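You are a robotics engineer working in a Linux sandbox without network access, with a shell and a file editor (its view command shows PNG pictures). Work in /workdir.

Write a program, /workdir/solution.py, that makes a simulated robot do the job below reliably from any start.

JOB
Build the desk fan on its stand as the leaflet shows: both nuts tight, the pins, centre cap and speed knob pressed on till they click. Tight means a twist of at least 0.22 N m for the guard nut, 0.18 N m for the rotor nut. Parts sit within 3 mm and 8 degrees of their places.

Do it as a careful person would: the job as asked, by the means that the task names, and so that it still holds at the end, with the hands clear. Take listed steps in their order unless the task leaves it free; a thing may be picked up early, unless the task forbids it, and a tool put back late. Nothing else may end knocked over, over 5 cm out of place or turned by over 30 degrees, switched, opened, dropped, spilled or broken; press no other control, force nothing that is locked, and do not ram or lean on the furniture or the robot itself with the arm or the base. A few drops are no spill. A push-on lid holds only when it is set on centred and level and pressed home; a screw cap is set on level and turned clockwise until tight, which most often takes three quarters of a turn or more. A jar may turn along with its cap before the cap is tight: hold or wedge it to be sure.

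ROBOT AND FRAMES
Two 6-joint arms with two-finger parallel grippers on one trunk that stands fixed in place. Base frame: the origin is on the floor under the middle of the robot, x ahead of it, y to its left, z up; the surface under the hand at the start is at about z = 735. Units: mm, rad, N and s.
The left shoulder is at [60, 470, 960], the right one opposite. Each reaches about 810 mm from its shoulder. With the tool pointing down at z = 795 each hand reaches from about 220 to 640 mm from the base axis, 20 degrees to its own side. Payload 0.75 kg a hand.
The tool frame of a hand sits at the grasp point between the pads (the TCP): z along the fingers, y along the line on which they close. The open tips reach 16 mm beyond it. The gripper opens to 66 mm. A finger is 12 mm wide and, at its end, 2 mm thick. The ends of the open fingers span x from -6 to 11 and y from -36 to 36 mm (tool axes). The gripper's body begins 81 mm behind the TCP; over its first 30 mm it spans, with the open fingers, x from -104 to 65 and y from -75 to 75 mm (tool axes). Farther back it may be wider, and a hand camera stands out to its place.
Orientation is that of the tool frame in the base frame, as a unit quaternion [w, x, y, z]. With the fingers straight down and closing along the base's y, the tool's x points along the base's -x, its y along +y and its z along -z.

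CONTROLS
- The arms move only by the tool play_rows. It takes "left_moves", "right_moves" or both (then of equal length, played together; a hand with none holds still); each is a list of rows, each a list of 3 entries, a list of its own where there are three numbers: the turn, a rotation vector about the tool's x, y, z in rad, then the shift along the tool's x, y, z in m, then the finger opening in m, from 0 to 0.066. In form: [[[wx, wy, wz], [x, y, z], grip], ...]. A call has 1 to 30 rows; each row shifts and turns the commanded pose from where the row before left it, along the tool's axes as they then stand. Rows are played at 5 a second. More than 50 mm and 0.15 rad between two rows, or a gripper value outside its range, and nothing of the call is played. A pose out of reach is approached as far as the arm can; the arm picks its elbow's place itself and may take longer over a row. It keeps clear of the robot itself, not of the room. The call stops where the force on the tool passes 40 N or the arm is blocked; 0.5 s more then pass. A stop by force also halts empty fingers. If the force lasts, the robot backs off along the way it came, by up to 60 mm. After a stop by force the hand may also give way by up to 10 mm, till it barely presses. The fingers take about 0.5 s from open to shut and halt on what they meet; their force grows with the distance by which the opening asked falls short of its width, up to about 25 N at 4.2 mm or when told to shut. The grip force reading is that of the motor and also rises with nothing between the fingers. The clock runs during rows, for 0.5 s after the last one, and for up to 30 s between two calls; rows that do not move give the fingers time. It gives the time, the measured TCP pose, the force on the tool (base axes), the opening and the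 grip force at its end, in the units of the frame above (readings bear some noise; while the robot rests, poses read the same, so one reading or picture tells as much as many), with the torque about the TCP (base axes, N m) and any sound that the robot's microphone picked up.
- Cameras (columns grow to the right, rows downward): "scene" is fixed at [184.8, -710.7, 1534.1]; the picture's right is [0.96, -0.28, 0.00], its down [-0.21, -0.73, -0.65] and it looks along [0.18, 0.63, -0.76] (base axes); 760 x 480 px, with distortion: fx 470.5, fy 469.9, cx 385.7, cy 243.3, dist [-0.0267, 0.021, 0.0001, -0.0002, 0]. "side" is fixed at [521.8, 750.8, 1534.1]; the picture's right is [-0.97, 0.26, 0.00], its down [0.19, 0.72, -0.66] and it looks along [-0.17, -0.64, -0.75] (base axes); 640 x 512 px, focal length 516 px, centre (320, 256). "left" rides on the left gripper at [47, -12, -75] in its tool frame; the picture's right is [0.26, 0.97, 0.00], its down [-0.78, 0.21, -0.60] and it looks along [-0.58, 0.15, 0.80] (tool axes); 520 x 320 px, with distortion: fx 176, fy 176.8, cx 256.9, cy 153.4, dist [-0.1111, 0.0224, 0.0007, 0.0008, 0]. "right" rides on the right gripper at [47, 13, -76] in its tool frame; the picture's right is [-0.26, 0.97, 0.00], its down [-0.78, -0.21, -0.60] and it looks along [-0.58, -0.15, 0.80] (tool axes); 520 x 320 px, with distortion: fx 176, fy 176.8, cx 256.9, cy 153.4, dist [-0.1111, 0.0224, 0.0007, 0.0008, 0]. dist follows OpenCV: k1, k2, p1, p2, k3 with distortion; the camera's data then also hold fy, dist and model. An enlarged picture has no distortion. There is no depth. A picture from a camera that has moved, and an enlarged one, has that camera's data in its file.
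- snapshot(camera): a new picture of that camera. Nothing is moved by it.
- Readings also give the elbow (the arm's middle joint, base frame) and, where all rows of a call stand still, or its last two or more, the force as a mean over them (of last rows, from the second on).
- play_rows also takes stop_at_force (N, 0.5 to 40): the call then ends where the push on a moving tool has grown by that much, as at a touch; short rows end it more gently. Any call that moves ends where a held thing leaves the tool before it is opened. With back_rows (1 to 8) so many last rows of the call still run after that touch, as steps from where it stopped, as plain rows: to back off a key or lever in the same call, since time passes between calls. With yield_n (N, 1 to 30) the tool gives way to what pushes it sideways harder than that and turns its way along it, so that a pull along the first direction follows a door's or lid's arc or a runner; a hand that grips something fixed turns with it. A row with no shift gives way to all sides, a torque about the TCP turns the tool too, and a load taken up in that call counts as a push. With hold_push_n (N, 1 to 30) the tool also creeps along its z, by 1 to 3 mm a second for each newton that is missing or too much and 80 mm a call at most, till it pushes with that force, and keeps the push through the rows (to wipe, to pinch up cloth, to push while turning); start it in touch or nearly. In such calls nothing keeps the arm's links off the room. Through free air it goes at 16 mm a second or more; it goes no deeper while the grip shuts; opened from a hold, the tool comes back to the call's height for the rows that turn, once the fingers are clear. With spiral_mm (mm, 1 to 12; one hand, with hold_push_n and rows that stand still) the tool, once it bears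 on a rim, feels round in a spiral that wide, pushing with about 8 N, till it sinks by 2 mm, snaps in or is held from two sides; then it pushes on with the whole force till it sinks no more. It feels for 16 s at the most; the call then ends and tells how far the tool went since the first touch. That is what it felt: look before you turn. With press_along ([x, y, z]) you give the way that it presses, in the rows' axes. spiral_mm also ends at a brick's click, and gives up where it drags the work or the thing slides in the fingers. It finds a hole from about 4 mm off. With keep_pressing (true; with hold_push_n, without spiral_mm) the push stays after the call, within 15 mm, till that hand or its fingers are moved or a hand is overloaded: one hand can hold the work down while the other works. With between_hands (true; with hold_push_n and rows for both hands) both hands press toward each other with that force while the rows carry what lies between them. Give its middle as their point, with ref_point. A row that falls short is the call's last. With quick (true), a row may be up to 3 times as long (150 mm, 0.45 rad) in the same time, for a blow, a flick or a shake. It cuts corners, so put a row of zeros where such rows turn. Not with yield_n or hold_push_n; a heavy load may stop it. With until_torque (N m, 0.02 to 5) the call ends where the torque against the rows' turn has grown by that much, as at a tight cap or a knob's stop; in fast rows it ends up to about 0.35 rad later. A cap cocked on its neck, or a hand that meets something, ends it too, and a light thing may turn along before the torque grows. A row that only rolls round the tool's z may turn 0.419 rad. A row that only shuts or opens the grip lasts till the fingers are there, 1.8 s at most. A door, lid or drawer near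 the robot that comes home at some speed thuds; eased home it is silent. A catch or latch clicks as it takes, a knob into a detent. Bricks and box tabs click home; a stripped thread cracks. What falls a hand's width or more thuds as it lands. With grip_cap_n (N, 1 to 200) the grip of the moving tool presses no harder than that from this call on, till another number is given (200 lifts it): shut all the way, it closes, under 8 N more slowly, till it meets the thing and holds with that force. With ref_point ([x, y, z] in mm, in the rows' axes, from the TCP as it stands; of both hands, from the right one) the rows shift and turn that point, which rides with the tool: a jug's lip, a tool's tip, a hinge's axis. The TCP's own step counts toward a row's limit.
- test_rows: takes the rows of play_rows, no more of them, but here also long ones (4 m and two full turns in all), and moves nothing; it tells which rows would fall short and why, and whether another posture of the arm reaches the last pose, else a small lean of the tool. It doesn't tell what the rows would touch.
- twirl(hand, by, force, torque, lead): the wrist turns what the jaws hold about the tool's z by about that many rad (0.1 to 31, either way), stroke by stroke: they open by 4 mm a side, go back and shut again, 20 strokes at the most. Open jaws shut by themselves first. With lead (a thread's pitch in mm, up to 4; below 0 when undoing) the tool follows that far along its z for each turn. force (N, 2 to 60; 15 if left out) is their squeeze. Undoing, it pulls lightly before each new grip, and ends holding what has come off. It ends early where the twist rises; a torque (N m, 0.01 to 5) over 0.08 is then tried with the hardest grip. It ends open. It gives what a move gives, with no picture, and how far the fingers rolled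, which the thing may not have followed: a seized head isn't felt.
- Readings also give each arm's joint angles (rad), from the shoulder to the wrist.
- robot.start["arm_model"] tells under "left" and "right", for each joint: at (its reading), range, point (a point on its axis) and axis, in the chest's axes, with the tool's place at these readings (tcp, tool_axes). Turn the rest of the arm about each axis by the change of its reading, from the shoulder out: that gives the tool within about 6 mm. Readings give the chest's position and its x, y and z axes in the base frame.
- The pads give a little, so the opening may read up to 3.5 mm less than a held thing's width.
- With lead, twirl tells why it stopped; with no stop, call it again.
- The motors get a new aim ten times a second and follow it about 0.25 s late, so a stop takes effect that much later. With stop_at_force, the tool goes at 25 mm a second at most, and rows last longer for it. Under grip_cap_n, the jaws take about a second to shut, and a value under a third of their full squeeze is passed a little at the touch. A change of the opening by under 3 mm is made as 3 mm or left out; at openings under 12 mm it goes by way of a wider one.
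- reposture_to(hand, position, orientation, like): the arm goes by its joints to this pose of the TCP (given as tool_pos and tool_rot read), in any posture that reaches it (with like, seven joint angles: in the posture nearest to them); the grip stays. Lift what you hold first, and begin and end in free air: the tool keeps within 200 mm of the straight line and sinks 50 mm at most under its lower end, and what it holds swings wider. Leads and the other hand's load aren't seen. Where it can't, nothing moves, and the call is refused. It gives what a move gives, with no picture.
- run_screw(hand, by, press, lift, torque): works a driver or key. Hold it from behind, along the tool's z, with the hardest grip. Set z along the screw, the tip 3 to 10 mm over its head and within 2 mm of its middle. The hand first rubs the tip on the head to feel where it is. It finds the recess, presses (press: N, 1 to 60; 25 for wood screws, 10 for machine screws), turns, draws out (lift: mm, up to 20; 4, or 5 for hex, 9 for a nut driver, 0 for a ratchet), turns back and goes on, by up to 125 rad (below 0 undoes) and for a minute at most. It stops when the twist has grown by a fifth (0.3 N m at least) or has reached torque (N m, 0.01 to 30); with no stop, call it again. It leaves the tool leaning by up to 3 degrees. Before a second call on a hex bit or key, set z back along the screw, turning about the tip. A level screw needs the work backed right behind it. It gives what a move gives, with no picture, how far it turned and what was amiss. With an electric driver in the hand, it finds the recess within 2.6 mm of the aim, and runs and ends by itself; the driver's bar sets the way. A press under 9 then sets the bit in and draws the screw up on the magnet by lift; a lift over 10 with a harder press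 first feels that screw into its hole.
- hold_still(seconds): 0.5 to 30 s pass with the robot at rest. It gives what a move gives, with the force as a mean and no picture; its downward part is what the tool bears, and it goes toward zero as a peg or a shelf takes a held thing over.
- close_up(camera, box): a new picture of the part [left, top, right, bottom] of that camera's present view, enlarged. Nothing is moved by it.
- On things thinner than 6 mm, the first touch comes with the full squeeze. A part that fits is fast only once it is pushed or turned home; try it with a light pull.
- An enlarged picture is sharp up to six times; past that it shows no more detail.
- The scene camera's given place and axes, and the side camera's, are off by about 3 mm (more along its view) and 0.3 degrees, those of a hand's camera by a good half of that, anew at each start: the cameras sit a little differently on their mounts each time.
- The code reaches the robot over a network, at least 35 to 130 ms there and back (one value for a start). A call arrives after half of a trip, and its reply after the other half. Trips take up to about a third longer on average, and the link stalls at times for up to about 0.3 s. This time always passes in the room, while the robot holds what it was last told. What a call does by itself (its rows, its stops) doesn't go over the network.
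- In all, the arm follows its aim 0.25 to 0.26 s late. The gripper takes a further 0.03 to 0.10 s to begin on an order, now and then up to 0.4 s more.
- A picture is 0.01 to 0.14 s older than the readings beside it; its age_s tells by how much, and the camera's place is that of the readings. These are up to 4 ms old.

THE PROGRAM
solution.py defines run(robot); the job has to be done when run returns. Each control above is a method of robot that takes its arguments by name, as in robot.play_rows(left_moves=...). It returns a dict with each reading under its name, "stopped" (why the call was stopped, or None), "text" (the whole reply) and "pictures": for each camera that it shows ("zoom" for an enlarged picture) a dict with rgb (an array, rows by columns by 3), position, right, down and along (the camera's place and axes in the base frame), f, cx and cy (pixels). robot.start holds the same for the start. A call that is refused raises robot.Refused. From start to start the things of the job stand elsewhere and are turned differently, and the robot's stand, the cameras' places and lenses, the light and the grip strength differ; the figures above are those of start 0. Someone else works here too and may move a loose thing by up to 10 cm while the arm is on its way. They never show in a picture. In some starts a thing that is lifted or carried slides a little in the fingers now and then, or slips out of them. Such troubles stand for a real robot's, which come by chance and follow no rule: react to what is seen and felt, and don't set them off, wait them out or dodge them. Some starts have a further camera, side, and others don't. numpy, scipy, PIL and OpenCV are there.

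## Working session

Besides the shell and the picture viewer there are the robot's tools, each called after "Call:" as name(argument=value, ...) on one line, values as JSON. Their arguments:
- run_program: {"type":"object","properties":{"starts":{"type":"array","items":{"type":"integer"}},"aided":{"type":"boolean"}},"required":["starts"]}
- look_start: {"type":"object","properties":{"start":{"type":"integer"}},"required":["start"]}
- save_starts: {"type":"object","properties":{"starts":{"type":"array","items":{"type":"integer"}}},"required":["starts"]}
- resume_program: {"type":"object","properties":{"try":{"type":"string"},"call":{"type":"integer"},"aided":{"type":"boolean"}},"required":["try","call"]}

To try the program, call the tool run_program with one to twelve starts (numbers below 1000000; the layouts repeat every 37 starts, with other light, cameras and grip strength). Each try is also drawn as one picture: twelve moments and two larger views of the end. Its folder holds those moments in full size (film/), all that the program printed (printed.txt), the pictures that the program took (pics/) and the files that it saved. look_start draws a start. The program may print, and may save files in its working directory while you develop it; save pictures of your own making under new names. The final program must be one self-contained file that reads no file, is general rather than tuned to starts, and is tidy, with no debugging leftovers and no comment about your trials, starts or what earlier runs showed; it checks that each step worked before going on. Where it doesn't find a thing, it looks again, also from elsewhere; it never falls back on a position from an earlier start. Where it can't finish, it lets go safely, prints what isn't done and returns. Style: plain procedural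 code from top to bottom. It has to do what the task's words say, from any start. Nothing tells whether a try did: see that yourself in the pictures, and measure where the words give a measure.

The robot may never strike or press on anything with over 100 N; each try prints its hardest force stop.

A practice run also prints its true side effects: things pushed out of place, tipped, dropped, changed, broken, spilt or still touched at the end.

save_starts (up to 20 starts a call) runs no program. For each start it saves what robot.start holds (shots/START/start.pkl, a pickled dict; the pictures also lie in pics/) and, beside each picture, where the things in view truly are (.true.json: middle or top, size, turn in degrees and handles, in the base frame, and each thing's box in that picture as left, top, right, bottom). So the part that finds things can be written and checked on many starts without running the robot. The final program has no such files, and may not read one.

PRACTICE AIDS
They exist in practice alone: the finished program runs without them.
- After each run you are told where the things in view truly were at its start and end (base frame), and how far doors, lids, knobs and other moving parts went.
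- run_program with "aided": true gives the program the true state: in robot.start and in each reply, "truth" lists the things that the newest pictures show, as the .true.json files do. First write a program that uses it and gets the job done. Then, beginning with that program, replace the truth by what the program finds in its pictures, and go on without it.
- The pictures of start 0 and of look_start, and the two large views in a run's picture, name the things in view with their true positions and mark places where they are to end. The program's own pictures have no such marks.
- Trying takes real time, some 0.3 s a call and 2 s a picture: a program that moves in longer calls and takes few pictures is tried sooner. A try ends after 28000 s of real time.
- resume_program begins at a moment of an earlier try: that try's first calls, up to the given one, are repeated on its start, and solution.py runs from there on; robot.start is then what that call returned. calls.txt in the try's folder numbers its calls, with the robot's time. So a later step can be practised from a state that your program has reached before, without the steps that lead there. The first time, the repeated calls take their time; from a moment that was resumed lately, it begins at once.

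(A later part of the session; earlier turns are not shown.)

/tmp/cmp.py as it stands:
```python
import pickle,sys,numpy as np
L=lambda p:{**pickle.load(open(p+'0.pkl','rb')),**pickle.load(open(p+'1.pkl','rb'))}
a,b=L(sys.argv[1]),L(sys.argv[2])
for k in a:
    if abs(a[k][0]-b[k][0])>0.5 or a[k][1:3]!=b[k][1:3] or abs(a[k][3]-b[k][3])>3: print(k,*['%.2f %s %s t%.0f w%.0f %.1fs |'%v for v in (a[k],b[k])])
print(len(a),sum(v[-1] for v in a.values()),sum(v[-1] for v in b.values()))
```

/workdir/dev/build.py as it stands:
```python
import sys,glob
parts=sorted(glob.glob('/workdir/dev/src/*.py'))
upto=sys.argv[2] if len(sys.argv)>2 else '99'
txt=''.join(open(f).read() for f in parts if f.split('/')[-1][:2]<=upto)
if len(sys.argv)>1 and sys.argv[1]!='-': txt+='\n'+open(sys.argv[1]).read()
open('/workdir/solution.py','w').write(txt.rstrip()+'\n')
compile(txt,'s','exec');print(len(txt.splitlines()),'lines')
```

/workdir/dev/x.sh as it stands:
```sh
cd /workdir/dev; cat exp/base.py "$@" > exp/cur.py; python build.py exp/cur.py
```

```bash
cd /workdir; cat runs/044_start10/printed.txt; RUN=044 dev/S 10 "===== rotor nut" 90 | cut -c1-170; cat /tmp/p.log; python /tmp/cmp.py /tmp/old /tmp/new
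```

```text
===== rotor nut
PLAN rotor nut left cost 4.17 True [375. -88. 889.] tilt [28. 28.]
grip rotor nut 26.9 [-0.62  1.2   0.65]
lined up False rotor nut rel [  0.2    0.79 172.14] [-0.5  0.1 30. ]
pushed rotor nut rel [  1.7   -1.99 167.31] [-0.8 -0.3 30.2]
bear 4 [ 0.  -0.9  7.9] [-0.1 -0.  -0. ]
  < play_rows stopped in row 5 (left hand): it sank and
bears again, or is held from two sides; the commanded pose is now the measured one ['the left tool we
spiral rotor nut rel [ -0.82   1.9  161.57] [-0.9 -0.2 30.4]
load rotor nut rel [ -0.06   0.69 162.54] [-3.2 -1.2 30.5] [0.69 8.74 3.37]
grip rotor nut 26.6 [-0.32  0.12 -0.11]
stroke 7.5 2.84 26.6
NUT rotor nut rel [  0.03  -0.14 160.86] [-0.1 -0.1  0. ] stand rel [374.87 -85.13 735.05] [-0.1 -0.1 11. ] regrip [0.02 0.39 1.2 ] 26.9
stroke 7.1 2.84 26.9
NUT rotor nut rel [  0.06  -0.14 159.65] [-0.  -0.1 -0. ] stand rel [374.76 -84.75 735.05] [-0.1 -0.1 11. ] regrip [-0.42  0.23  0.13] 26.6
stroke 5.9 2.84 26.3
NUT rotor nut rel [ -0.01  -0.08 158.3 ] [0. 0. 0.] stand rel [374.98 -84.18 735.05] [-0.1 -0.1 10.8] regrip [0.04 0.07 1.66] 25.2
stroke 4.5 2.84 25.2
NUT rotor nut rel [  0.04  -0.07 157.58] [ 0.1 -0.1  0. ] stand rel [375.09 -84.05 735.04] [-0.1 -0.1 10.6] regrip [-0.69 -0.52 -1.18] 26.3
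stroke 3.8 2.84 26.0
NUT rotor nut rel [  0.11  -0.12 156.31] [ 0.  -0.1  0. ] stand rel [375.4  -83.51 735.04] [-0.1 -0.1 10.5] regrip [-1.26 -0.45  0.37] 26.9
stroke 2.5 2.84 26.9
NUT rotor nut rel [  0.06   0.08 155.05] [ 0.2  0.  -0. ] stand rel [375.87 -81.63 735.04] [-0.1 -0.1  9.8] regrip [-0.42 -0.1   0.11] 26.9
stroke 1.3 2.15 26.6
NUT rotor nut rel [  0.04  -0.16 154.2 ] [-0. -0.  0.] stand rel [375.96 -81.25 735.04] [-0.1 -0.1  9.7] regrip [-0.64 -0.11  1.9 ] 25.2
  < play_rows stopped in row 15 (right hand): the torque grew by the amount asked; the commanded pose is now the measured one []
twist 0.03 5.0
twist 0.12 4.8
twist 0.13 4.4
twist 0.14 4.3
twist 0.14 4.3
twist 0.17 4.3
twist 0.17 4.2
twist 0.19 4.2
twist 0.17 4.1
twist 0.18 3.9
twist 0.24 3.8
twist 0.24 3.5
twist 0.21 3.0
twist 0.24 2.9
twist 0.25 2.8
twist 0.27 2.7
twist 0.32 2.7
twist 0.33 2.7
DONE rotor nut rel [  0.18  -0.27 154.06] [   0.4   -0.3 -103.9] [0.33 0.26 0.4 ] [True, True, True]
===== front guard
PLAN front guard right cost 0.07 True [377. -81. 870.] tilt [0. 0.]
grip front guard 42.0 [ 0.28 -0.83  0.65]
lined up False front guard rel [  1.82   1.49 140.08] [ 0.1 -0.1  0.8]
pushed front guard rel [ -0.28   0.06 133.97] [-0.1  0.2  0.8]
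load front guard rel [ -0.18   0.29 134.17] [-0.   0.1  0.9] [ 0.87 -0.31  0.23]
DONE front guard rel [  0.86  -0.13 134.31] [0.  0.  0.2] [ 0.32 -0.18  0.55] [True, True, True]
===== pin 1
PLAN pin 1 left cost 2.91 True [295. -24. 884.] tilt [45. 46.] SEARCH pin 1 left 0.8034685699227019 65.0 [-0.19 -0.5  -0.54  0.02 -0.    0.  ]
grip pin 1 11.2 [ 0.21  0.52 -0.34]
lined up True pin 1 rel [-69.86  70.11 161.49] [  0.   -0.1 -14.4]
pushed pin 1 rel [-70.45  69.42 155.07] [  0.1  -0.  -14.9]
load pin 1 rel [-70.42  69.56 154.85] [  0.1   0.9 -14.8] [0.84 9.37 0.83]
down pin 1 rel [-70.55  69.32 150.52] [ -0.2  -0.4 -15. ]
bear 7 [ 2.5  1.9 11.5] [-0.09  0.32 -2.79]
DONE pin 1 rel [-70.75  69.98 148.07] [ -0.2   1.6 -14.2] [0.65 2.58 1.54] [True, True, True]
PLAN press left cost 0.15 15.000000000000018
down [ 0.27 -0.79  1.22]
  < play_rows None ['heard: snap']
bear 7 [ 1.5 -1.6 11.6] [-0.8  -0.29 -0.57]
DONE pin 1 rel [-70.95  70.27 145.78] [ -2.5  -0.8 -13.6] [0.73 0.26 2.67] [True, True, True]
===== pin 2
PLAN pin 2 right cost 2.82 True [ 459. -138.  885.] tilt [45. 45.] SEARCH pin 2 right 0.7980224735897966 66.0 [ 0.03 -1.1   0.51 -0.03 -0.01 -0.01]
grip pin 2 11.2 [ 0.81 -0.45  0.02]
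lined up True pin 2 rel [ 71.52 -70.51 161.19] [ -0.5   0.5 120.2]
pushed pin 2 rel [ 71.56 -70.2  155.34] [  0.    0.  120.4]
load pin 2 rel [ 72.36 -70.12 154.71] [ -0.   -0.1 120.7] [0.65 9.47 0.11]
down pin 2 rel [ 72.51 -70.42 149.82] [  0.3  -0.9 119.9]
bear 7 [ 0.5  2.1 12.9] [-0.27 -0.12 -1.94]
DONE pin 2 rel [ 72.14 -70.01 149.35] [ -0.4  -0.6 120.6] [0.54 4.1  0.55] [True, True, True]
PLAN press right cost 0.01 0.0
down [ 1.23  0.09 -0.02]
bear 7 [-3.6 -3.8 10.6] [ 1.   -0.03 -0.02]
  < play_rows None ['heard: snap']
bear 11 [-1.7 -1.6 11.2] [ 0.44  0.04 -2.93]
DONE pin 2 rel [ 71.53 -70.1  145.7 ] [ -1.2   0.8 120.1] [0.5  0.45 1.26] [True, False, True]
===== pin 3
PLAN pin 3 right cost 3.24 True [ 320. -163.  884.] tilt [28. 62.]
grip pin 3 11.2 [-0.55  1.19  0.44]
lined up False pin 3 rel [-68.57 -70.47 160.32] [ 0.1 -0.2 75.2]
pushed pin 3 rel [-68.63 -70.1  155.06] [ 0.4 -0.1 75.3]
load pin 3 rel [-68.69 -69.54 155.85] [ 0.5 -0.4 75.2] [ 1.94 10.52  0.5 ]
down pin 3 rel [-68.89 -69.39 151.32] [ 0.8 -0.9 75.4]
bear 7 [ 2.2  1.5 10.5] [-0.2  -2.04 -1.49]
DONE pin 3 rel [-69.32 -71.17 149.23] [-0.7 -0.8 76.2] [0.21 3.89 0.97] [True, True, False]
('10', 'rotor nut') 1.55 left False t0 w28 4.0s | 4.17 left True t28 w28 8.7s |
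('14', 'rotor nut') 7.13 left False t47 w28 14.1s | 3.56 left True t15 w28 30.0s |
('14', 'pin 3') 4.10 right True t37 w13 9.2s | 4.41 right True t28 w13 10.2s |
('202', 'pin 4') 13.05 right False t18 w25 19.9s | 13.65 right False t14 w13 21.8s |
('12', 'pin 4') 10.36 right False t18 w13 8.4s | 11.17 right False t28 w25 12.8s |
('165', 'pin 2') 11.57 right False t18 w25 25.3s | 12.53 right False t14 w13 28.5s |
('6', 'blade 4') 8.58 right False t15 w6 0.7s | 9.09 right False t15 w6 0.9s |
174 503.30910539627075 615.1791427135468
```

View /workdir/runs/044_start10/film.png

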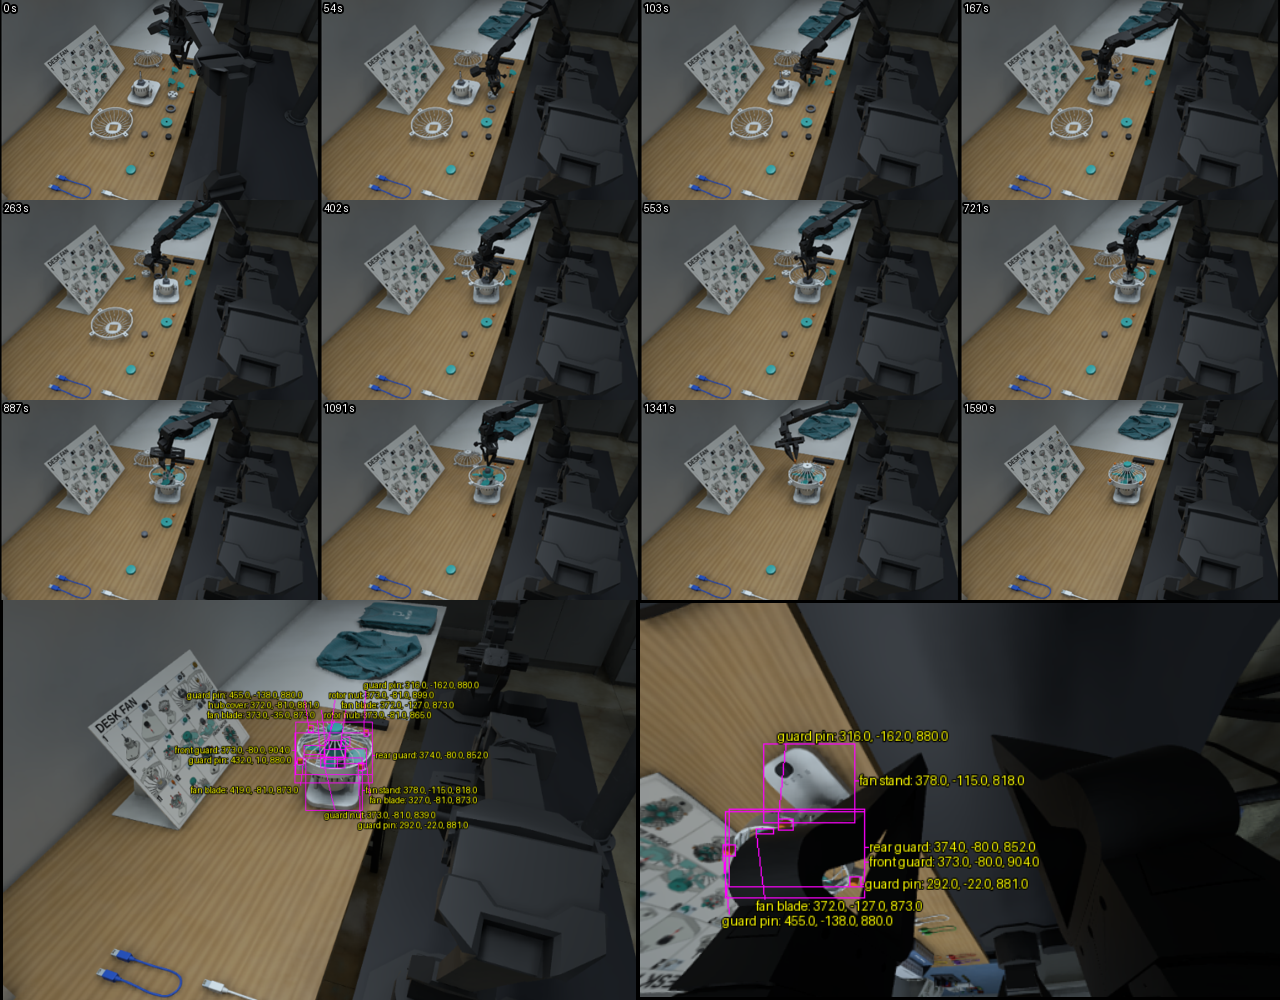

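```bash
cd /workdir && cp -r dev/src dev/src_045 && dev/x.sh exp/none.py
```

```text
2389 lines
```

Call:
run_program(starts=[8,11,13,15,16,17,47,86,91,51,44,46], aided=true)

```text
start 8: the program ran to its end; ended at 1647 s after 1722 calls; force stops 0; side effects: none; picture: runs/045_start8/film.png
truly, at the start (base frame, mm): fan stand middle [601.0, 117.0, 818.0], turned 82.0 degrees; rear guard middle [611.0, 362.0, 757.0], turned -179.0 degrees; brass spacer middle [491.0, 425.0, 740.0], turned -102.0 degrees; rotor hub middle [418.0, 283.0, 744.0], turned -119.0 degrees; fan blade middle [319.0, -33.0, 748.0], turned 82.0 degrees; fan blade middle [609.0, -68.0, 748.0], turned 32.0 degrees; fan blade middle [392.0, -243.0, 748.0], turned -126.0 degrees; fan blade middle [408.0, -90.0, 748.0], turned -160.0 degrees; hub cover middle [364.0, 469.0, 742.0], turned -10.0 degrees; front guard middle [631.0, -227.0, 768.0], turned -87.0 degrees; guard nut middle [434.0, 176.0, 741.0], turned -67.0 degrees; rotor nut middle [338.0, 148.0, 745.0], turned 122.0 degrees; guard pin middle [478.0, -443.0, 742.0], turned -161.0 degrees; guard pin middle [489.0, -246.0, 742.0], turned 147.0 degrees; guard pin middle [323.0, -112.0, 742.0], turned 91.0 degrees; guard pin middle [394.0, -330.0, 742.0], turned 59.0 degrees
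truly, at the end (base frame, mm): fan stand middle [391.0, 161.0, 818.0], turned 157.0 degrees; rear guard middle [378.0, 129.0, 852.0], turned 158.0 degrees; brass spacer middle [377.0, 128.0, 851.0], turned -146.0 degrees; rotor hub middle [377.0, 128.0, 865.0], turned -118.0 degrees; fan blade middle [339.0, 154.0, 873.0], turned 152.0 degrees; fan blade middle [403.0, 167.0, 873.0], turned 63.0 degrees; fan blade middle [351.0, 90.0, 873.0], turned -118.0 degrees; fan blade middle [416.0, 104.0, 873.0], turned -27.0 degrees; hub cover middle [377.0, 129.0, 881.0], turned -65.0 degrees; front guard middle [379.0, 128.0, 904.0], turned -112.0 degrees; guard nut middle [377.0, 128.0, 839.0], turned -78.0 degrees; rotor nut middle [377.0, 128.0, 899.0], turned 94.0 degrees; guard pin middle [339.0, 221.0, 880.0], turned 104.0 degrees; guard pin middle [416.0, 36.0, 881.0], turned -63.0 degrees; guard pin middle [470.0, 167.0, 880.0], turned 51.0 degrees; guard pin middle [285.0, 90.0, 880.0], turned -141.0 degrees
The fan is built.

start 11: the program ran to its end; ended at 663 s after 779 calls; force stops 0; side effects: none; picture: runs/045_start11/film.png
truly, at the start (base frame, mm): fan stand middle [493.0, 45.0, 818.0], turned -98.0 degrees; rear guard middle [481.0, 404.0, 757.0], turned 3.0 degrees; brass spacer middle [288.0, 260.0, 740.0], turned 60.0 degrees; rotor hub middle [398.0, 265.0, 744.0], turned -86.0 degrees; fan blade middle [299.0, 94.0, 748.0], turned 62.0 degrees; fan blade middle [291.0, 7.0, 748.0], turned -10.0 degrees; fan blade middle [260.0, -167.0, 748.0], turned -162.0 degrees; fan blade middle [349.0, -186.0, 748.0], turned -90.0 degrees; hub cover middle [335.0, 353.0, 742.0], turned 173.0 degrees; front guard middle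 [510.0, -182.0, 768.0], turned -161.0 degrees; guard nut middle [233.0, 197.0, 741.0], turned 167.0 degrees; rotor nut middle [240.0, 339.0, 745.0], turned 138.0 degrees; guard pin middle [494.0, -363.0, 742.0], turned 104.0 degrees; guard pin middle [329.0, -274.0, 742.0], turned 160.0 degrees; guard pin middle [434.0, -351.0, 742.0], turned -51.0 degrees; guard pin middle [220.0, 32.0, 742.0], turned 92.0 degrees
truly, at the end (base frame, mm): fan stand middle [313.0, 76.0, 818.0], turned -174.0 degrees; rear guard middle [316.0, 41.0, 852.0], turned -84.0 degrees; brass spacer middle [287.0, 275.0, 744.0], turned -2.0 degrees; rotor hub middle [398.0, 265.0, 744.0], turned -86.0 degrees; fan blade middle [598.0, 259.0, 748.0], turned 33.0 degrees; fan blade middle [498.0, 209.0, 748.0], turned -39.0 degrees; fan blade middle [260.0, -167.0, 748.0], turned -162.0 degrees; fan blade middle [349.0, -186.0, 748.0], turned -90.0 degrees; hub cover middle [335.0, 353.0, 742.0], turned 173.0 degrees; front guard middle [510.0, -182.0, 768.0], turned -161.0 degrees; guard nut middle [317.0, 41.0, 839.0], turned -136.0 degrees; rotor nut middle [240.0, 339.0, 745.0], turned 138.0 degrees; guard pin middle [494.0, -363.0, 742.0], turned 104.0 degrees; guard pin middle [329.0, -274.0, 742.0], turned 160.0 degrees; guard pin middle [434.0, -351.0, 742.0], turned -51.0 degrees; guard pin middle [323.0, 210.0, 742.0], turned 148.0 degrees
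Stopped because the spacer is not where it was. Not done: spacer, hub, blade 1, blade 2, blade 3, blade 4, cover, rotor nut, front guard, pin 1, pin 2, pin 3, pin 4, cap.

start 13: the program ran to its end; ended at 842 s after 1041 calls; force stops 0; side effects: none; picture: runs/045_start13/film.png
truly, at the start (base frame, mm): fan stand middle [358.0, 96.0, 818.0], turned 87.0 degrees; rear guard middle [538.0, 321.0, 757.0], turned -102.0 degrees; brass spacer middle [498.0, -29.0, 740.0], turned -123.0 degrees; rotor hub middle [345.0, 282.0, 744.0], turned -91.0 degrees; fan blade middle [342.0, -193.0, 748.0], turned 2.0 degrees; fan blade middle [626.0, 114.0, 748.0], turned -40.0 degrees; fan blade middle [623.0, 26.0, 748.0], turned -11.0 degrees; fan blade middle [535.0, 103.0, 748.0], turned 125.0 degrees; hub cover middle [499.0, 492.0, 742.0], turned 29.0 degrees; front guard middle [528.0, -160.0, 768.0], turned -93.0 degrees; guard nut middle [362.0, 497.0, 741.0], turned -154.0 degrees; rotor nut middle [282.0, 585.0, 745.0], turned 39.0 degrees; guard pin middle [338.0, -75.0, 742.0], turned -160.0 degrees; guard pin middle [281.0, -96.0, 742.0], turned 105.0 degrees; guard pin middle [400.0, -19.0, 742.0], turned 93.0 degrees; guard pin middle [558.0, -335.0, 742.0], turned 126.0 degrees
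truly, at the end (base frame, mm): fan stand middle [353.0, 97.0, 818.0], turned 82.0 degrees; rear guard middle [319.0, 102.0, 852.0], turned 173.0 degrees; brass spacer middle [319.0, 101.0, 851.0], turned -88.0 degrees; rotor hub middle [511.0, 97.0, 744.0], turned -132.0 degrees; fan blade middle [342.0, -193.0, 748.0], turned 2.0 degrees; fan blade middle [541.0, 63.0, 752.0], turned -42.0 degrees; fan blade middle [617.0, 462.0, 748.0], turned -51.0 degrees; fan blade middle [318.0, 55.0, 854.0], turned -103.0 degrees; hub cover middle [499.0, 492.0, 742.0], turned 29.0 degrees; front guard middle [528.0, -160.0, 768.0], turned -93.0 degrees; guard nut middle [318.0, 101.0, 839.0], turned 155.0 degrees; rotor nut middle [282.0, 585.0, 745.0], turned 39.0 degrees; guard pin middle [338.0, -75.0, 742.0], turned -160.0 degrees; guard pin middle [281.0, -96.0, 742.0], turned 105.0 degrees; guard pin middle [399.0, -63.0, 742.0], turned 0.0 degrees; guard pin middle [558.0, -335.0, 742.0], turned 126.0 degrees
Stopped because the blade 2 does not sit right. Not done: blade 2, blade 3, blade 4, cover, rotor nut, front guard, pin 1, pin 2, pin 3, pin 4, cap.

start 15: the program ran to its end; ended at 1664 s after 1722 calls; force stops 0; side effects: none; picture: runs/045_start15/film.png
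truly, at the start (base frame, mm): fan stand middle [585.0, 85.0, 818.0], turned -89.0 degrees; rear guard middle [628.0, 308.0, 757.0], turned -171.0 degrees; brass spacer middle [461.0, 235.0, 740.0], turned -13.0 degrees; rotor hub middle [370.0, 303.0, 744.0], turned -51.0 degrees; fan blade middle [409.0, -54.0, 748.0], turned -43.0 degrees; fan blade middle [345.0, 94.0, 748.0], turned 76.0 degrees; fan blade middle [357.0, -213.0, 748.0], turned 39.0 degrees; fan blade middle [438.0, -190.0, 748.0], turned -93.0 degrees; hub cover middle [554.0, 541.0, 742.0], turned -166.0 degrees; front guard middle [587.0, -153.0, 768.0], turned -92.0 degrees; guard nut middle [360.0, 465.0, 741.0], turned -11.0 degrees; rotor nut middle [702.0, 451.0, 745.0], turned 61.0 degrees; guard pin middle [331.0, -339.0, 742.0], turned -95.0 degrees; guard pin middle [413.0, 50.0, 742.0], turned -179.0 degrees; guard pin middle [396.0, 14.0, 742.0], turned -88.0 degrees; guard pin middle [450.0, 16.0, 742.0], turned -166.0 degrees
truly, at the end (base frame, mm): fan stand middle [383.0, 114.0, 818.0], turned -21.0 degrees; rear guard middle [396.0, 146.0, 852.0], turned 159.0 degrees; brass spacer middle [395.0, 147.0, 851.0], turned 23.0 degrees; rotor hub middle [396.0, 147.0, 865.0], turned -24.0 degrees; fan blade middle [356.0, 170.0, 873.0], turned 155.0 degrees; fan blade middle [435.0, 124.0, 873.0], turned -24.0 degrees; fan blade middle [419.0, 186.0, 873.0], turned 64.0 degrees; fan blade middle [372.0, 107.0, 873.0], turned -115.0 degrees; hub cover middle [396.0, 148.0, 881.0], turned 134.0 degrees; front guard middle [395.0, 147.0, 904.0], turned -111.0 degrees; guard nut middle [395.0, 147.0, 839.0], turned -57.0 degrees; rotor nut middle [395.0, 147.0, 899.0], turned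 -36.0 degrees; guard pin middle [304.0, 106.0, 880.0], turned -159.0 degrees; guard pin middle [487.0, 187.0, 880.0], turned 77.0 degrees; guard pin middle [355.0, 238.0, 880.0], turned 139.0 degrees; guard pin middle [437.0, 55.0, 880.0], turned -100.0 degrees
The fan is built.

start 16: the program ran to its end; ended at 392 s after 452 calls; force stops 0; side effects: none; picture: runs/045_start16/film.png
truly, at the start (base frame, mm): fan stand middle [445.0, 36.0, 818.0], turned -92.0 degrees; rear guard middle [480.0, 280.0, 757.0], turned -90.0 degrees; brass spacer middle [315.0, 165.0, 740.0], turned 81.0 degrees; rotor hub middle [308.0, 248.0, 744.0], turned 84.0 degrees; fan blade middle [276.0, -83.0, 748.0], turned -122.0 degrees; fan blade middle [279.0, 9.0, 748.0], turned 70.0 degrees; fan blade middle [278.0, -226.0, 748.0], turned -78.0 degrees; fan blade middle [347.0, -224.0, 748.0], turned -95.0 degrees; hub cover middle [296.0, 342.0, 742.0], turned 40.0 degrees; front guard middle [531.0, -164.0, 768.0], turned -4.0 degrees; guard nut middle [308.0, 516.0, 741.0], turned 28.0 degrees; rotor nut middle [233.0, 169.0, 745.0], turned -76.0 degrees; guard pin middle [432.0, -293.0, 742.0], turned -134.0 degrees; guard pin middle [372.0, -111.0, 742.0], turned -18.0 degrees; guard pin middle [479.0, -350.0, 742.0], turned -17.0 degrees; guard pin middle [379.0, -68.0, 742.0], turned 161.0 degrees
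truly, at the end (base frame, mm): fan stand middle [317.0, -42.0, 818.0], turned -71.0 degrees; rear guard middle [480.0, 280.0, 757.0], turned -90.0 degrees; brass spacer middle [315.0, 165.0, 740.0], turned 81.0 degrees; rotor hub middle [308.0, 248.0, 744.0], turned 84.0 degrees; fan blade middle [651.0, 287.0, 748.0], turned -91.0 degrees; fan blade middle [622.0, 389.0, 748.0], turned -110.0 degrees; fan blade middle [278.0, -226.0, 748.0], turned -78.0 degrees; fan blade middle [347.0, -224.0, 748.0], turned -95.0 degrees; hub cover middle [296.0, 342.0, 742.0], turned 40.0 degrees; front guard middle [531.0, -164.0, 768.0], turned -4.0 degrees; guard nut middle [308.0, 516.0, 741.0], turned 28.0 degrees; rotor nut middle [233.0, 169.0, 745.0], turned -76.0 degrees; guard pin middle [432.0, -293.0, 742.0], turned -134.0 degrees; guard pin middle [340.0, -155.0, 742.0], turned -27.0 degrees; guard pin middle [479.0, -350.0, 742.0], turned -17.0 degrees; guard pin middle [575.0, -330.0, 742.0], turned 165.0 degrees
Stopped because no way to bring the knob to its place. Not done: knob, rear guard, guard nut, spacer, hub, blade 1, blade 2, blade 3, blade 4, cover, rotor nut, front guard, pin 1, pin 2, pin 3, pin 4, cap.

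start 17: the program ran to its end; ended at 1451 s after 1630 calls; force stops 0; side effects: none; picture: runs/045_start17/film.png
truly, at the start (base frame, mm): fan stand middle [443.0, 54.0, 818.0], turned 12.0 degrees; rear guard middle [550.0, 307.0, 757.0], turned -160.0 degrees; brass spacer middle [578.0, 1.0, 740.0], turned -30.0 degrees; rotor hub middle [290.0, 406.0, 744.0], turned -130.0 degrees; fan blade middle [299.0, 125.0, 748.0], turned 15.0 degrees; fan blade middle [271.0, -80.0, 748.0], turned 171.0 degrees; fan blade middle [280.0, 12.0, 748.0], turned 154.0 degrees; fan blade middle [278.0, -256.0, 748.0], turned 142.0 degrees; hub cover middle [384.0, 364.0, 742.0], turned -76.0 degrees; front guard middle [529.0, -203.0, 768.0], turned -149.0 degrees; guard nut middle [381.0, 230.0, 741.0], turned -102.0 degrees; rotor nut middle [432.0, 545.0, 745.0], turned 143.0 degrees; guard pin middle [532.0, -358.0, 742.0], turned -42.0 degrees; guard pin middle [293.0, -169.0, 742.0], turned -131.0 degrees; guard pin middle [226.0, -331.0, 742.0], turned 124.0 degrees; guard pin middle [230.0, -393.0, 742.0], turned 116.0 degrees
truly, at the end (base frame, mm): fan stand middle [339.0, 173.0, 818.0], turned 61.0 degrees; rear guard middle [308.0, 189.0, 852.0], turned 151.0 degrees; brass spacer middle [309.0, 190.0, 851.0], turned -91.0 degrees; rotor hub middle [309.0, 190.0, 865.0], turned 57.0 degrees; fan blade middle [345.0, 162.0, 873.0], turned -32.0 degrees; fan blade middle [337.0, 226.0, 873.0], turned 57.0 degrees; fan blade middle [281.0, 153.0, 873.0], turned -121.0 degrees; fan blade middle [273.0, 219.0, 873.0], turned 147.0 degrees; hub cover middle [309.0, 190.0, 881.0], turned -117.0 degrees; front guard middle [308.0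, 189.0, 904.0], turned -29.0 degrees; guard nut middle [309.0, 190.0, 839.0], turned -115.0 degrees; rotor nut middle [309.0, 190.0, 899.0], turned 65.0 degrees; guard pin middle [336.0, 93.0, 880.0], turned -60.0 degrees; guard pin middle [280.0, 285.0, 880.0], turned 85.0 degrees; guard pin middle [212.0, 161.0, 880.0], turned -172.0 degrees; guard pin middle [404.0, 217.0, 881.0], turned -3.0 degrees
The fan is built.

start 47: the program ran to its end; ended at 1611 s after 1672 calls; force stops 0; side effects: none; picture: runs/045_start47/film.png
truly, at the start (base frame, mm): fan stand middle [495.0, -69.0, 818.0], turned 2.0 degrees; rear guard middle [541.0, 201.0, 757.0], turned -74.0 degrees; brass spacer middle [326.0, 283.0, 740.0], turned 39.0 degrees; rotor hub middle [345.0, -93.0, 744.0], turned -108.0 degrees; fan blade middle [325.0, -180.0, 748.0], turned -91.0 degrees; fan blade middle [383.0, -201.0, 748.0], turned -90.0 degrees; fan blade middle [288.0, -323.0, 748.0], turned -96.0 degrees; fan blade middle [396.0, -319.0, 748.0], turned -86.0 degrees; hub cover middle [318.0, 104.0, 742.0], turned -84.0 degrees; front guard middle [596.0, -398.0, 768.0], turned 100.0 degrees; guard nut middle [327.0, 7.0, 741.0], turned -45.0 degrees; rotor nut middle [390.0, 200.0, 745.0], turned 72.0 degrees; guard pin middle [323.0, -381.0, 742.0], turned 0.0 degrees; guard pin middle [466.0, -314.0, 742.0], turned -78.0 degrees; guard pin middle [415.0, -386.0, 742.0], turned -109.0 degrees; guard pin middle [256.0, -150.0, 742.0], turned -161.0 degrees
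truly, at the end (base frame, mm): fan stand middle [333.0, -59.0, 818.0], turned 173.0 degrees; rear guard middle [329.0, -94.0, 852.0], turned -96.0 degrees; brass spacer middle [329.0, -94.0, 851.0], turned 103.0 degrees; rotor hub middle [329.0, -94.0, 865.0], turned -101.0 degrees; fan blade middle [315.0, -138.0, 873.0], turned -100.0 degrees; fan blade middle [373.0, -106.0, 873.0], turned -10.0 degrees; fan blade middle [341.0, -50.0, 873.0], turned 80.0 degrees; fan blade middle [285.0, -80.0, 873.0], turned 167.0 degrees; hub cover middle [329.0, -93.0, 881.0], turned -119.0 degrees; front guard middle [328.0, -95.0, 904.0], turned 174.0 degrees; guard nut middle [329.0, -94.0, 839.0], turned -62.0 degrees; rotor nut middle [329.0, -94.0, 899.0], turned 85.0 degrees; guard pin middle [407.0, -32.0, 880.0], turned 92.0 degrees; guard pin middle [391.0, -172.0, 880.0], turned -19.0 degrees; guard pin middle [266.0, -16.0, 880.0], turned -179.0 degrees; guard pin middle [250.0, -157.0, 881.0], turned -171.0 degrees
The fan is built.

start 86: the program ran to its end; ended at 1657 s after 1685 calls; force stops 0; side effects: none; picture: runs/045_start86/film.png
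truly, at the start (base frame, mm): fan stand middle [526.0, -4.0, 818.0], turned 73.0 degrees; rear guard middle [510.0, 221.0, 757.0], turned -80.0 degrees; brass spacer middle [336.0, 166.0, 740.0], turned -140.0 degrees; rotor hub middle [319.0, 459.0, 744.0], turned -73.0 degrees; fan blade middle [565.0, -392.0, 748.0], turned -7.0 degrees; fan blade middle [289.0, -304.0, 748.0], turned 7.0 degrees; fan blade middle [287.0, 6.0, 748.0], turned 154.0 degrees; fan blade middle [301.0, -77.0, 748.0], turned -166.0 degrees; hub cover middle [254.0, 317.0, 742.0], turned -73.0 degrees; front guard middle [523.0, -217.0, 768.0], turned -87.0 degrees; guard nut middle [327.0, 109.0, 741.0], turned -86.0 degrees; rotor nut middle [235.0, 136.0, 745.0], turned -85.0 degrees; guard pin middle [376.0, -297.0, 742.0], turned -139.0 degrees; guard pin middle [429.0, -414.0, 742.0], turned -45.0 degrees; guard pin middle [367.0, -134.0, 742.0], turned 153.0 degrees; guard pin middle [223.0, -370.0, 742.0], turned 37.0 degrees
truly, at the end (base frame, mm): fan stand middle [297.0, -39.0, 818.0], turned 175.0 degrees; rear guard middle [295.0, -75.0, 852.0], turned -95.0 degrees; brass spacer middle [294.0, -74.0, 851.0], turned 125.0 degrees; rotor hub middle [295.0, -74.0, 865.0], turned 81.0 degrees; fan blade middle [250.0, -63.0, 873.0], turned 172.0 degrees; fan blade middle [306.0, -30.0, 873.0], turned 82.0 degrees; fan blade middle [282.0, -118.0, 873.0], turned -100.0 degrees; fan blade middle [339.0, -86.0, 873.0], turned -9.0 degrees; hub cover middle [294.0, -74.0, 881.0], turned 17.0 degrees; front guard middle [296.0, -75.0, 904.0], turned -95.0 degrees; guard nut middle [295.0, -74.0, 839.0], turned -60.0 degrees; rotor nut middle [295.0, -74.0, 899.0], turned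 -11.0 degrees; guard pin middle [219.0, -139.0, 880.0], turned -116.0 degrees; guard pin middle [371.0, -10.0, 880.0], turned 32.0 degrees; guard pin middle [231.0, 2.0, 881.0], turned -178.0 degrees; guard pin middle [359.0, -151.0, 880.0], turned -48.0 degrees
The fan is built.

start 91: the program ran to its end; ended at 1520 s after 1646 calls; force stops 0; side effects: none; picture: runs/045_start91/film.png
truly, at the start (base frame, mm): fan stand middle [443.0, 54.0, 818.0], turned 12.0 degrees; rear guard middle [550.0, 306.0, 757.0], turned -160.0 degrees; brass spacer middle [578.0, 1.0, 740.0], turned -30.0 degrees; rotor hub middle [290.0, 406.0, 744.0], turned -130.0 degrees; fan blade middle [299.0, 125.0, 748.0], turned 15.0 degrees; fan blade middle [271.0, -80.0, 748.0], turned 171.0 degrees; fan blade middle [280.0, 12.0, 748.0], turned 154.0 degrees; fan blade middle [277.0, -256.0, 748.0], turned 142.0 degrees; hub cover middle [384.0, 364.0, 742.0], turned -76.0 degrees; front guard middle [529.0, -203.0, 768.0], turned -149.0 degrees; guard nut middle [382.0, 230.0, 741.0], turned -102.0 degrees; rotor nut middle [433.0, 545.0, 745.0], turned 143.0 degrees; guard pin middle [532.0, -358.0, 742.0], turned -42.0 degrees; guard pin middle [293.0, -169.0, 742.0], turned -131.0 degrees; guard pin middle [226.0, -331.0, 742.0], turned 124.0 degrees; guard pin middle [230.0, -393.0, 742.0], turned 116.0 degrees
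truly, at the end (base frame, mm): fan stand middle [352.0, 170.0, 818.0], turned 62.0 degrees; rear guard middle [321.0, 187.0, 852.0], turned 152.0 degrees; brass spacer middle [321.0, 187.0, 851.0], turned 67.0 degrees; rotor hub middle [321.0, 187.0, 865.0], turned 58.0 degrees; fan blade middle [357.0, 158.0, 873.0], turned -33.0 degrees; fan blade middle [348.0, 223.0, 873.0], turned 59.0 degrees; fan blade middle [292.0, 151.0, 873.0], turned -123.0 degrees; fan blade middle [285.0, 216.0, 873.0], turned 147.0 degrees; hub cover middle [320.0, 187.0, 881.0], turned -150.0 degrees; front guard middle [320.0, 188.0, 904.0], turned -28.0 degrees; guard nut middle [321.0, 187.0, 839.0], turned -106.0 degrees; rotor nut middle [321.0, 187.0, 899.0], turned 61.0 degrees; guard pin middle [350.0, 92.0, 880.0], turned -71.0 degrees; guard pin middle [225.0, 158.0, 881.0], turned -113.0 degrees; guard pin middle [416.0, 217.0, 880.0], turned 20.0 degrees; guard pin middle [291.0, 283.0, 880.0], turned 87.0 degrees
The fan is built.

start 51: the program ran to its end; ended at 1600 s after 1672 calls; force stops 0; side effects: none; picture: runs/045_start51/film.png
truly, at the start (base frame, mm): fan stand middle [435.0, -72.0, 818.0], turned -169.0 degrees; rear guard middle [526.0, 201.0, 757.0], turned -90.0 degrees; brass spacer middle [346.0, 127.0, 740.0], turned -104.0 degrees; rotor hub middle [294.0, -119.0, 744.0], turned 173.0 degrees; fan blade middle [303.0, -264.0, 748.0], turned -90.0 degrees; fan blade middle [579.0, -115.0, 748.0], turned -3.0 degrees; fan blade middle [249.0, -371.0, 748.0], turned 118.0 degrees; fan blade middle [578.0, -432.0, 748.0], turned -33.0 degrees; hub cover middle [448.0, 376.0, 742.0], turned 18.0 degrees; front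 guard middle [485.0, -290.0, 768.0], turned -90.0 degrees; guard nut middle [297.0, 56.0, 741.0], turned -83.0 degrees; rotor nut middle [304.0, 116.0, 745.0], turned -3.0 degrees; guard pin middle [430.0, -465.0, 742.0], turned 138.0 degrees; guard pin middle [234.0, -230.0, 742.0], turned 158.0 degrees; guard pin middle [230.0, -143.0, 742.0], turned -105.0 degrees; guard pin middle [329.0, -380.0, 742.0], turned 49.0 degrees
truly, at the end (base frame, mm): fan stand middle [378.0, -82.0, 818.0], turned -166.0 degrees; rear guard middle [386.0, -116.0, 852.0], turned -76.0 degrees; brass spacer middle [387.0, -115.0, 851.0], turned -44.0 degrees; rotor hub middle [386.0, -115.0, 865.0], turned -170.0 degrees; fan blade middle [391.0, -161.0, 873.0], turned -78.0 degrees; fan blade middle [341.0, -119.0, 873.0], turned -169.0 degrees; fan blade middle [384.0, -70.0, 873.0], turned 99.0 degrees; fan blade middle [432.0, -111.0, 873.0], turned 11.0 degrees; hub cover middle [387.0, -116.0, 881.0], turned 24.0 degrees; front guard middle [387.0, -116.0, 904.0], turned -76.0 degrees; guard nut middle [386.0, -115.0, 839.0], turned -69.0 degrees; rotor nut middle [386.0, -115.0, 899.0], turned -19.0 degrees; guard pin middle [335.0, -201.0, 880.0], turned -106.0 degrees; guard pin middle [438.0, -30.0, 881.0], turned 79.0 degrees; guard pin middle [472.0, -168.0, 880.0], turned -24.0 degrees; guard pin middle [301.0, -64.0, 880.0], turned 179.0 degrees
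The fan is built.

start 44: the program ran to its end; ended at 811 s after 757 calls; force stops 0; side effects: none; picture: runs/045_start44/film.png
truly, at the start (base frame, mm): fan stand middle [574.0, -161.0, 818.0], turned -77.0 degrees; rear guard middle [656.0, 176.0, 757.0], turned 112.0 degrees; brass spacer middle [336.0, -68.0, 740.0], turned 141.0 degrees; rotor hub middle [625.0, -18.0, 744.0], turned 131.0 degrees; fan blade middle [383.0, -149.0, 748.0], turned 56.0 degrees; fan blade middle [456.0, -314.0, 748.0], turned -164.0 degrees; fan blade middle [300.0, -440.0, 748.0], turned 68.0 degrees; fan blade middle [430.0, -425.0, 748.0], turned -85.0 degrees; hub cover middle [342.0, 98.0, 742.0], turned -51.0 degrees; front guard middle [586.0, -459.0, 768.0], turned 2.0 degrees; guard nut middle [260.0, -6.0, 741.0], turned 62.0 degrees; rotor nut middle [516.0, 18.0, 745.0], turned -13.0 degrees; guard pin middle [355.0, -255.0, 742.0], turned -176.0 degrees; guard pin middle [452.0, -486.0, 742.0], turned 11.0 degrees; guard pin middle [374.0, -468.0, 742.0], turned 39.0 degrees; guard pin middle [348.0, -505.0, 742.0], turned 176.0 degrees
truly, at the end (base frame, mm): fan stand middle [358.0, -289.0, 818.0], turned 34.0 degrees; rear guard middle [747.0, 261.0, 757.0], turned 141.0 degrees; brass spacer middle [336.0, -68.0, 740.0], turned 141.0 degrees; rotor hub middle [524.0, -113.0, 744.0], turned 71.0 degrees; fan blade middle [622.0, -290.0, 748.0], turned 26.0 degrees; fan blade middle [745.0, -539.0, 748.0], turned -73.0 degrees; fan blade middle [300.0, -440.0, 748.0], turned 68.0 degrees; fan blade middle [520.0, -214.0, 748.0], turned -55.0 degrees; hub cover middle [342.0, 98.0, 742.0], turned -51.0 degrees; front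 guard middle [586.0, -459.0, 768.0], turned 2.0 degrees; guard nut middle [260.0, -6.0, 741.0], turned 62.0 degrees; rotor nut middle [516.0, 18.0, 745.0], turned -13.0 degrees; guard pin middle [451.0, -84.0, 742.0], turned 68.0 degrees; guard pin middle [452.0, -486.0, 742.0], turned 11.0 degrees; guard pin middle [374.0, -468.0, 742.0], turned 39.0 degrees; guard pin middle [348.0, -505.0, 742.0], turned 176.0 degrees
Stopped because no way to bring the rear guard to its place. Not done: rear guard, guard nut, spacer, hub, blade 1, blade 2, blade 3, blade 4, cover, rotor nut, front guard, pin 1, pin 2, pin 3, pin 4, cap.

start 46: the program ran to its end; ended at 1422 s after 1609 calls; force stops 0; side effects: none; picture: runs/045_start46/film.png
truly, at the start (base frame, mm): fan stand middle [535.0, 23.0, 818.0], turned -13.0 degrees; rear guard middle [673.0, 284.0, 757.0], turned -176.0 degrees; brass spacer middle [409.0, -67.0, 740.0], turned -65.0 degrees; rotor hub middle [490.0, 313.0, 744.0], turned 31.0 degrees; fan blade middle [385.0, 1.0, 748.0], turned -19.0 degrees; fan blade middle [356.0, -301.0, 748.0], turned -21.0 degrees; fan blade middle [644.0, -409.0, 748.0], turned 1.0 degrees; fan blade middle [437.0, -217.0, 748.0], turned -114.0 degrees; hub cover middle [467.0, 218.0, 742.0], turned 153.0 degrees; front guard middle [599.0, -250.0, 768.0], turned -87.0 degrees; guard nut middle [401.0, 76.0, 741.0], turned 97.0 degrees; rotor nut middle [448.0, 410.0, 745.0], turned 32.0 degrees; guard pin middle [382.0, -121.0, 742.0], turned -51.0 degrees; guard pin middle [440.0, -277.0, 742.0], turned 2.0 degrees; guard pin middle [318.0, -380.0, 742.0], turned 106.0 degrees; guard pin middle [427.0, -332.0, 742.0], turned -113.0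 degrees
truly, at the end (base frame, mm): fan stand middle [383.0, 99.0, 818.0], turned -24.0 degrees; rear guard middle [397.0, 131.0, 852.0], turned 66.0 degrees; brass spacer middle [397.0, 131.0, 851.0], turned -68.0 degrees; rotor hub middle [397.0, 131.0, 865.0], turned -28.0 degrees; fan blade middle [422.0, 170.0, 873.0], turned 64.0 degrees; fan blade middle [359.0, 156.0, 873.0], turned 152.0 degrees; fan blade middle [436.0, 106.0, 873.0], turned -27.0 degrees; fan blade middle [371.0, 94.0, 873.0], turned -120.0 degrees; hub cover middle [397.0, 132.0, 881.0], turned -20.0 degrees; front guard middle [398.0, 131.0, 904.0], turned -114.0 degrees; guard nut middle [397.0, 131.0, 839.0], turned 76.0 degrees; rotor nut middle [397.0, 131.0, 899.0], turned -20.0 degrees; guard pin middle [304.0, 95.0, 880.0], turned -164.0 degrees; guard pin middle [490.0, 167.0, 880.0], turned 23.0 degrees; guard pin middle [433.0, 38.0, 880.0], turned -87.0 degrees; guard pin middle [361.0, 225.0, 880.0], turned 103.0 degrees
The fan is built.
```

```bash
cd /workdir; dev/TT 045 | cut -c1-220; echo; echo '#### 11'; RUN=045 dev/S 11 "===== spacer" 50
```

```text
045_start11 [spacer ] 495.4 c475 TROUBLE the left arm was stopped: stopped in row 5 (left hand): the held thing left the tool
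045_start11 [spacer ] 528.5 c536 TROUBLE the spacer is not where it was
045_start11 [spacer ] 561.6 c597 TROUBLE the spacer is not where it was
045_start11 [spacer ] 595.0 c658 TROUBLE the spacer is not where it was
045_start11 [spacer ] 619.6 c712 TROUBLE the spacer is not where it was
045_start11 [spacer ] 653.9 c773 TROUBLE the spacer is not where it was
045_start13 [rear guard] 172.3 c171 LOW -17.718587929374166
045_start13 [blade 2] 600.1 c682 TROUBLE the blade 2 does not sit right
045_start13 [blade 2] 642.9 c757 TROUBLE the left hand is far from where it should be
045_start13 [blade 2] 646.6 c759 LOW -13.24494115311768
045_start13 [blade 2] 658.7 c767 LOW -25.74396882238682
045_start13 [blade 2] 682.6 c805 TROUBLE the blade 2 is not where it was
045_start13 [blade 2] 708.7 c851 TROUBLE the blade 2 is not where it was
045_start13 [blade 2] 735.4 c896 TROUBLE the blade 2 is not where it was
045_start13 [blade 2] 827.1 c1035 TROUBLE the blade 2 does not sit right
045_start15 [stand ] 100.3 c100 LOW -11.547732101419456
045_start15 [rear guard] 260.7 c216 LOW -9.569873663104318
045_start15 [rotor nut] 957.4 c1013 LOW -8.065292599923737
045_start15 [pin 1] 1343.1 c1369 LOW -15.696510707490916
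045_start15 [pin 3] 1456.7 c1489 TROUBLE the pin 3 is not where it was
045_start16 [stand ] 114.5 c104 LOW -10.714466281476462
045_start16 [stand ] 134.3 c110 TROUBLE the pin 2 is not where it was
045_start16 [stand ] 185.3 c163 LOW -10.227069219995087
045_start16 [knob ] 269.5 c236 TROUBLE the knob does not sit right
045_start16 [knob ] 294.4 c264 TROUBLE the knob is not where it was
045_start16 [knob ] 325.8 c322 TROUBLE no way to bring the knob to its place
045_start16 [knob ] 351.2 c376 TROUBLE no way to bring the knob to its place
045_start16 [knob ] 362.2 c413 TROUBLE no way to bring the knob to its place
045_start16 [knob ] 377.2 c448 TROUBLE no way to bring the knob to its place
045_start44 [stand ] 120.7 c120 LOW -13.366933794850638
045_start44 [rear guard] 323.0 c286 TROUBLE no way to bring the rear guard to its place
045_start44 [rear guard] 422.7 c380 TROUBLE no way to bring the rear guard to its place
045_start44 [rear guard] 521.9 c479 TROUBLE no way to bring the rear guard to its place
045_start44 [rear guard] 611.6 c568 TROUBLE no way to bring the rear guard to its place
045_start44 [rear guard] 703.3 c657 TROUBLE no way to bring the rear guard to its place
045_start44 [rear guard] 798.4 c751 TROUBLE no way to bring the rear guard to its place
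045_start46 [rotor nut] 875.0 c999 LOW -13.653432603799274
045_start47 [stand ] 75.0 c92 LOW -9.499701272857578
045_start47 [rear guard] 273.5 c230 LOW -8.03299461890333
045_start47 [rear guard] 307.9 c250 LOW -13.44894633039064
045_start47 [blade 2] 777.7 c744 LOW -9.825495215500041
045_start51 [rear guard] 276.4 c203 TROUBLE the guard nut is not where it was
045_start51 [pin 3] 1428.3 c1475 LOW -16.823479698423398
045_start8 [rear guard] 207.5 c183 TROUBLE the left arm was stopped: stopped in row 7 (left hand): the held thing left the tool
045_start8 [front guard] 1160.0 c1196 TROUBLE the right arm was stopped: stopped in row 5 (right hand): the held thing left the tool
045_start8 [front guard] 1191.7 c1231 TROUBLE the right arm was stopped: stopped in row 5 (right hand): the held thing left the tool
045_start86 [rotor nut] 990.6 c1033 LOW -17.507153271741117
045_start91 [blade 2] 593.9 c631 LOW -15.43643932539419

#### 11
===== spacer
PLAN spacer left cost 0.25 True [321.  39. 846.] tilt [0. 0.]
grip spacer 17.8 [-1.19  1.11  0.16]
  < play_rows stopped in row 5 (left hand): the held thing left the tool; the commanded pose is now the measured one []
TROUBLE the left arm was stopped: stopped in row 5 (left hand): the held thing left the tool; the commanded pose is now the measured one
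GONE ['pin 2', 'spacer']
PLAN spacer left cost 0.30 True [321.  39. 846.] tilt [0. 0.] SEARCH spacer left 0.362692009250526 130.0 [-0.65 -0.29 -0.36 -0.   -0.   -0.  ]
TROUBLE the spacer is not where it was
GONE ['pin 2', 'spacer']
PLAN spacer left cost 0.32 True [321.  39. 846.] tilt [0. 0.] SEARCH spacer left 0.298824737989692 134.0 [-3.32  1.38  0.97 -0.   -0.    0.  ]
TROUBLE the spacer is not where it was
GONE ['pin 2', 'spacer']
PLAN spacer left cost 0.33 True [321.  39. 846.] tilt [0. 0.] SEARCH spacer left 0.34036051067041756 129.0 [-0.18  0.15 -1.59 -0.   -0.   -0.  ]
TROUBLE the spacer is not where it was
GONE ['pin 2', 'spacer']
PLAN spacer left cost 0.35 True [321.  39. 846.] tilt [0. 0.] SEARCH spacer left 0.30728011034303615 130.0 [-1.71  2.8  -0.27 -0.    0.   -0.  ]
TROUBLE the spacer is not where it was
GONE ['pin 2', 'spacer']
PLAN spacer left cost 0.36 True [321.  39. 846.] tilt [0. 0.] SEARCH spacer left 0.387364127803998 128.0 [-0.59  0.01 -1.85  0.    0.    0.  ]
TROUBLE the spacer is not where it was end; real 1113
```

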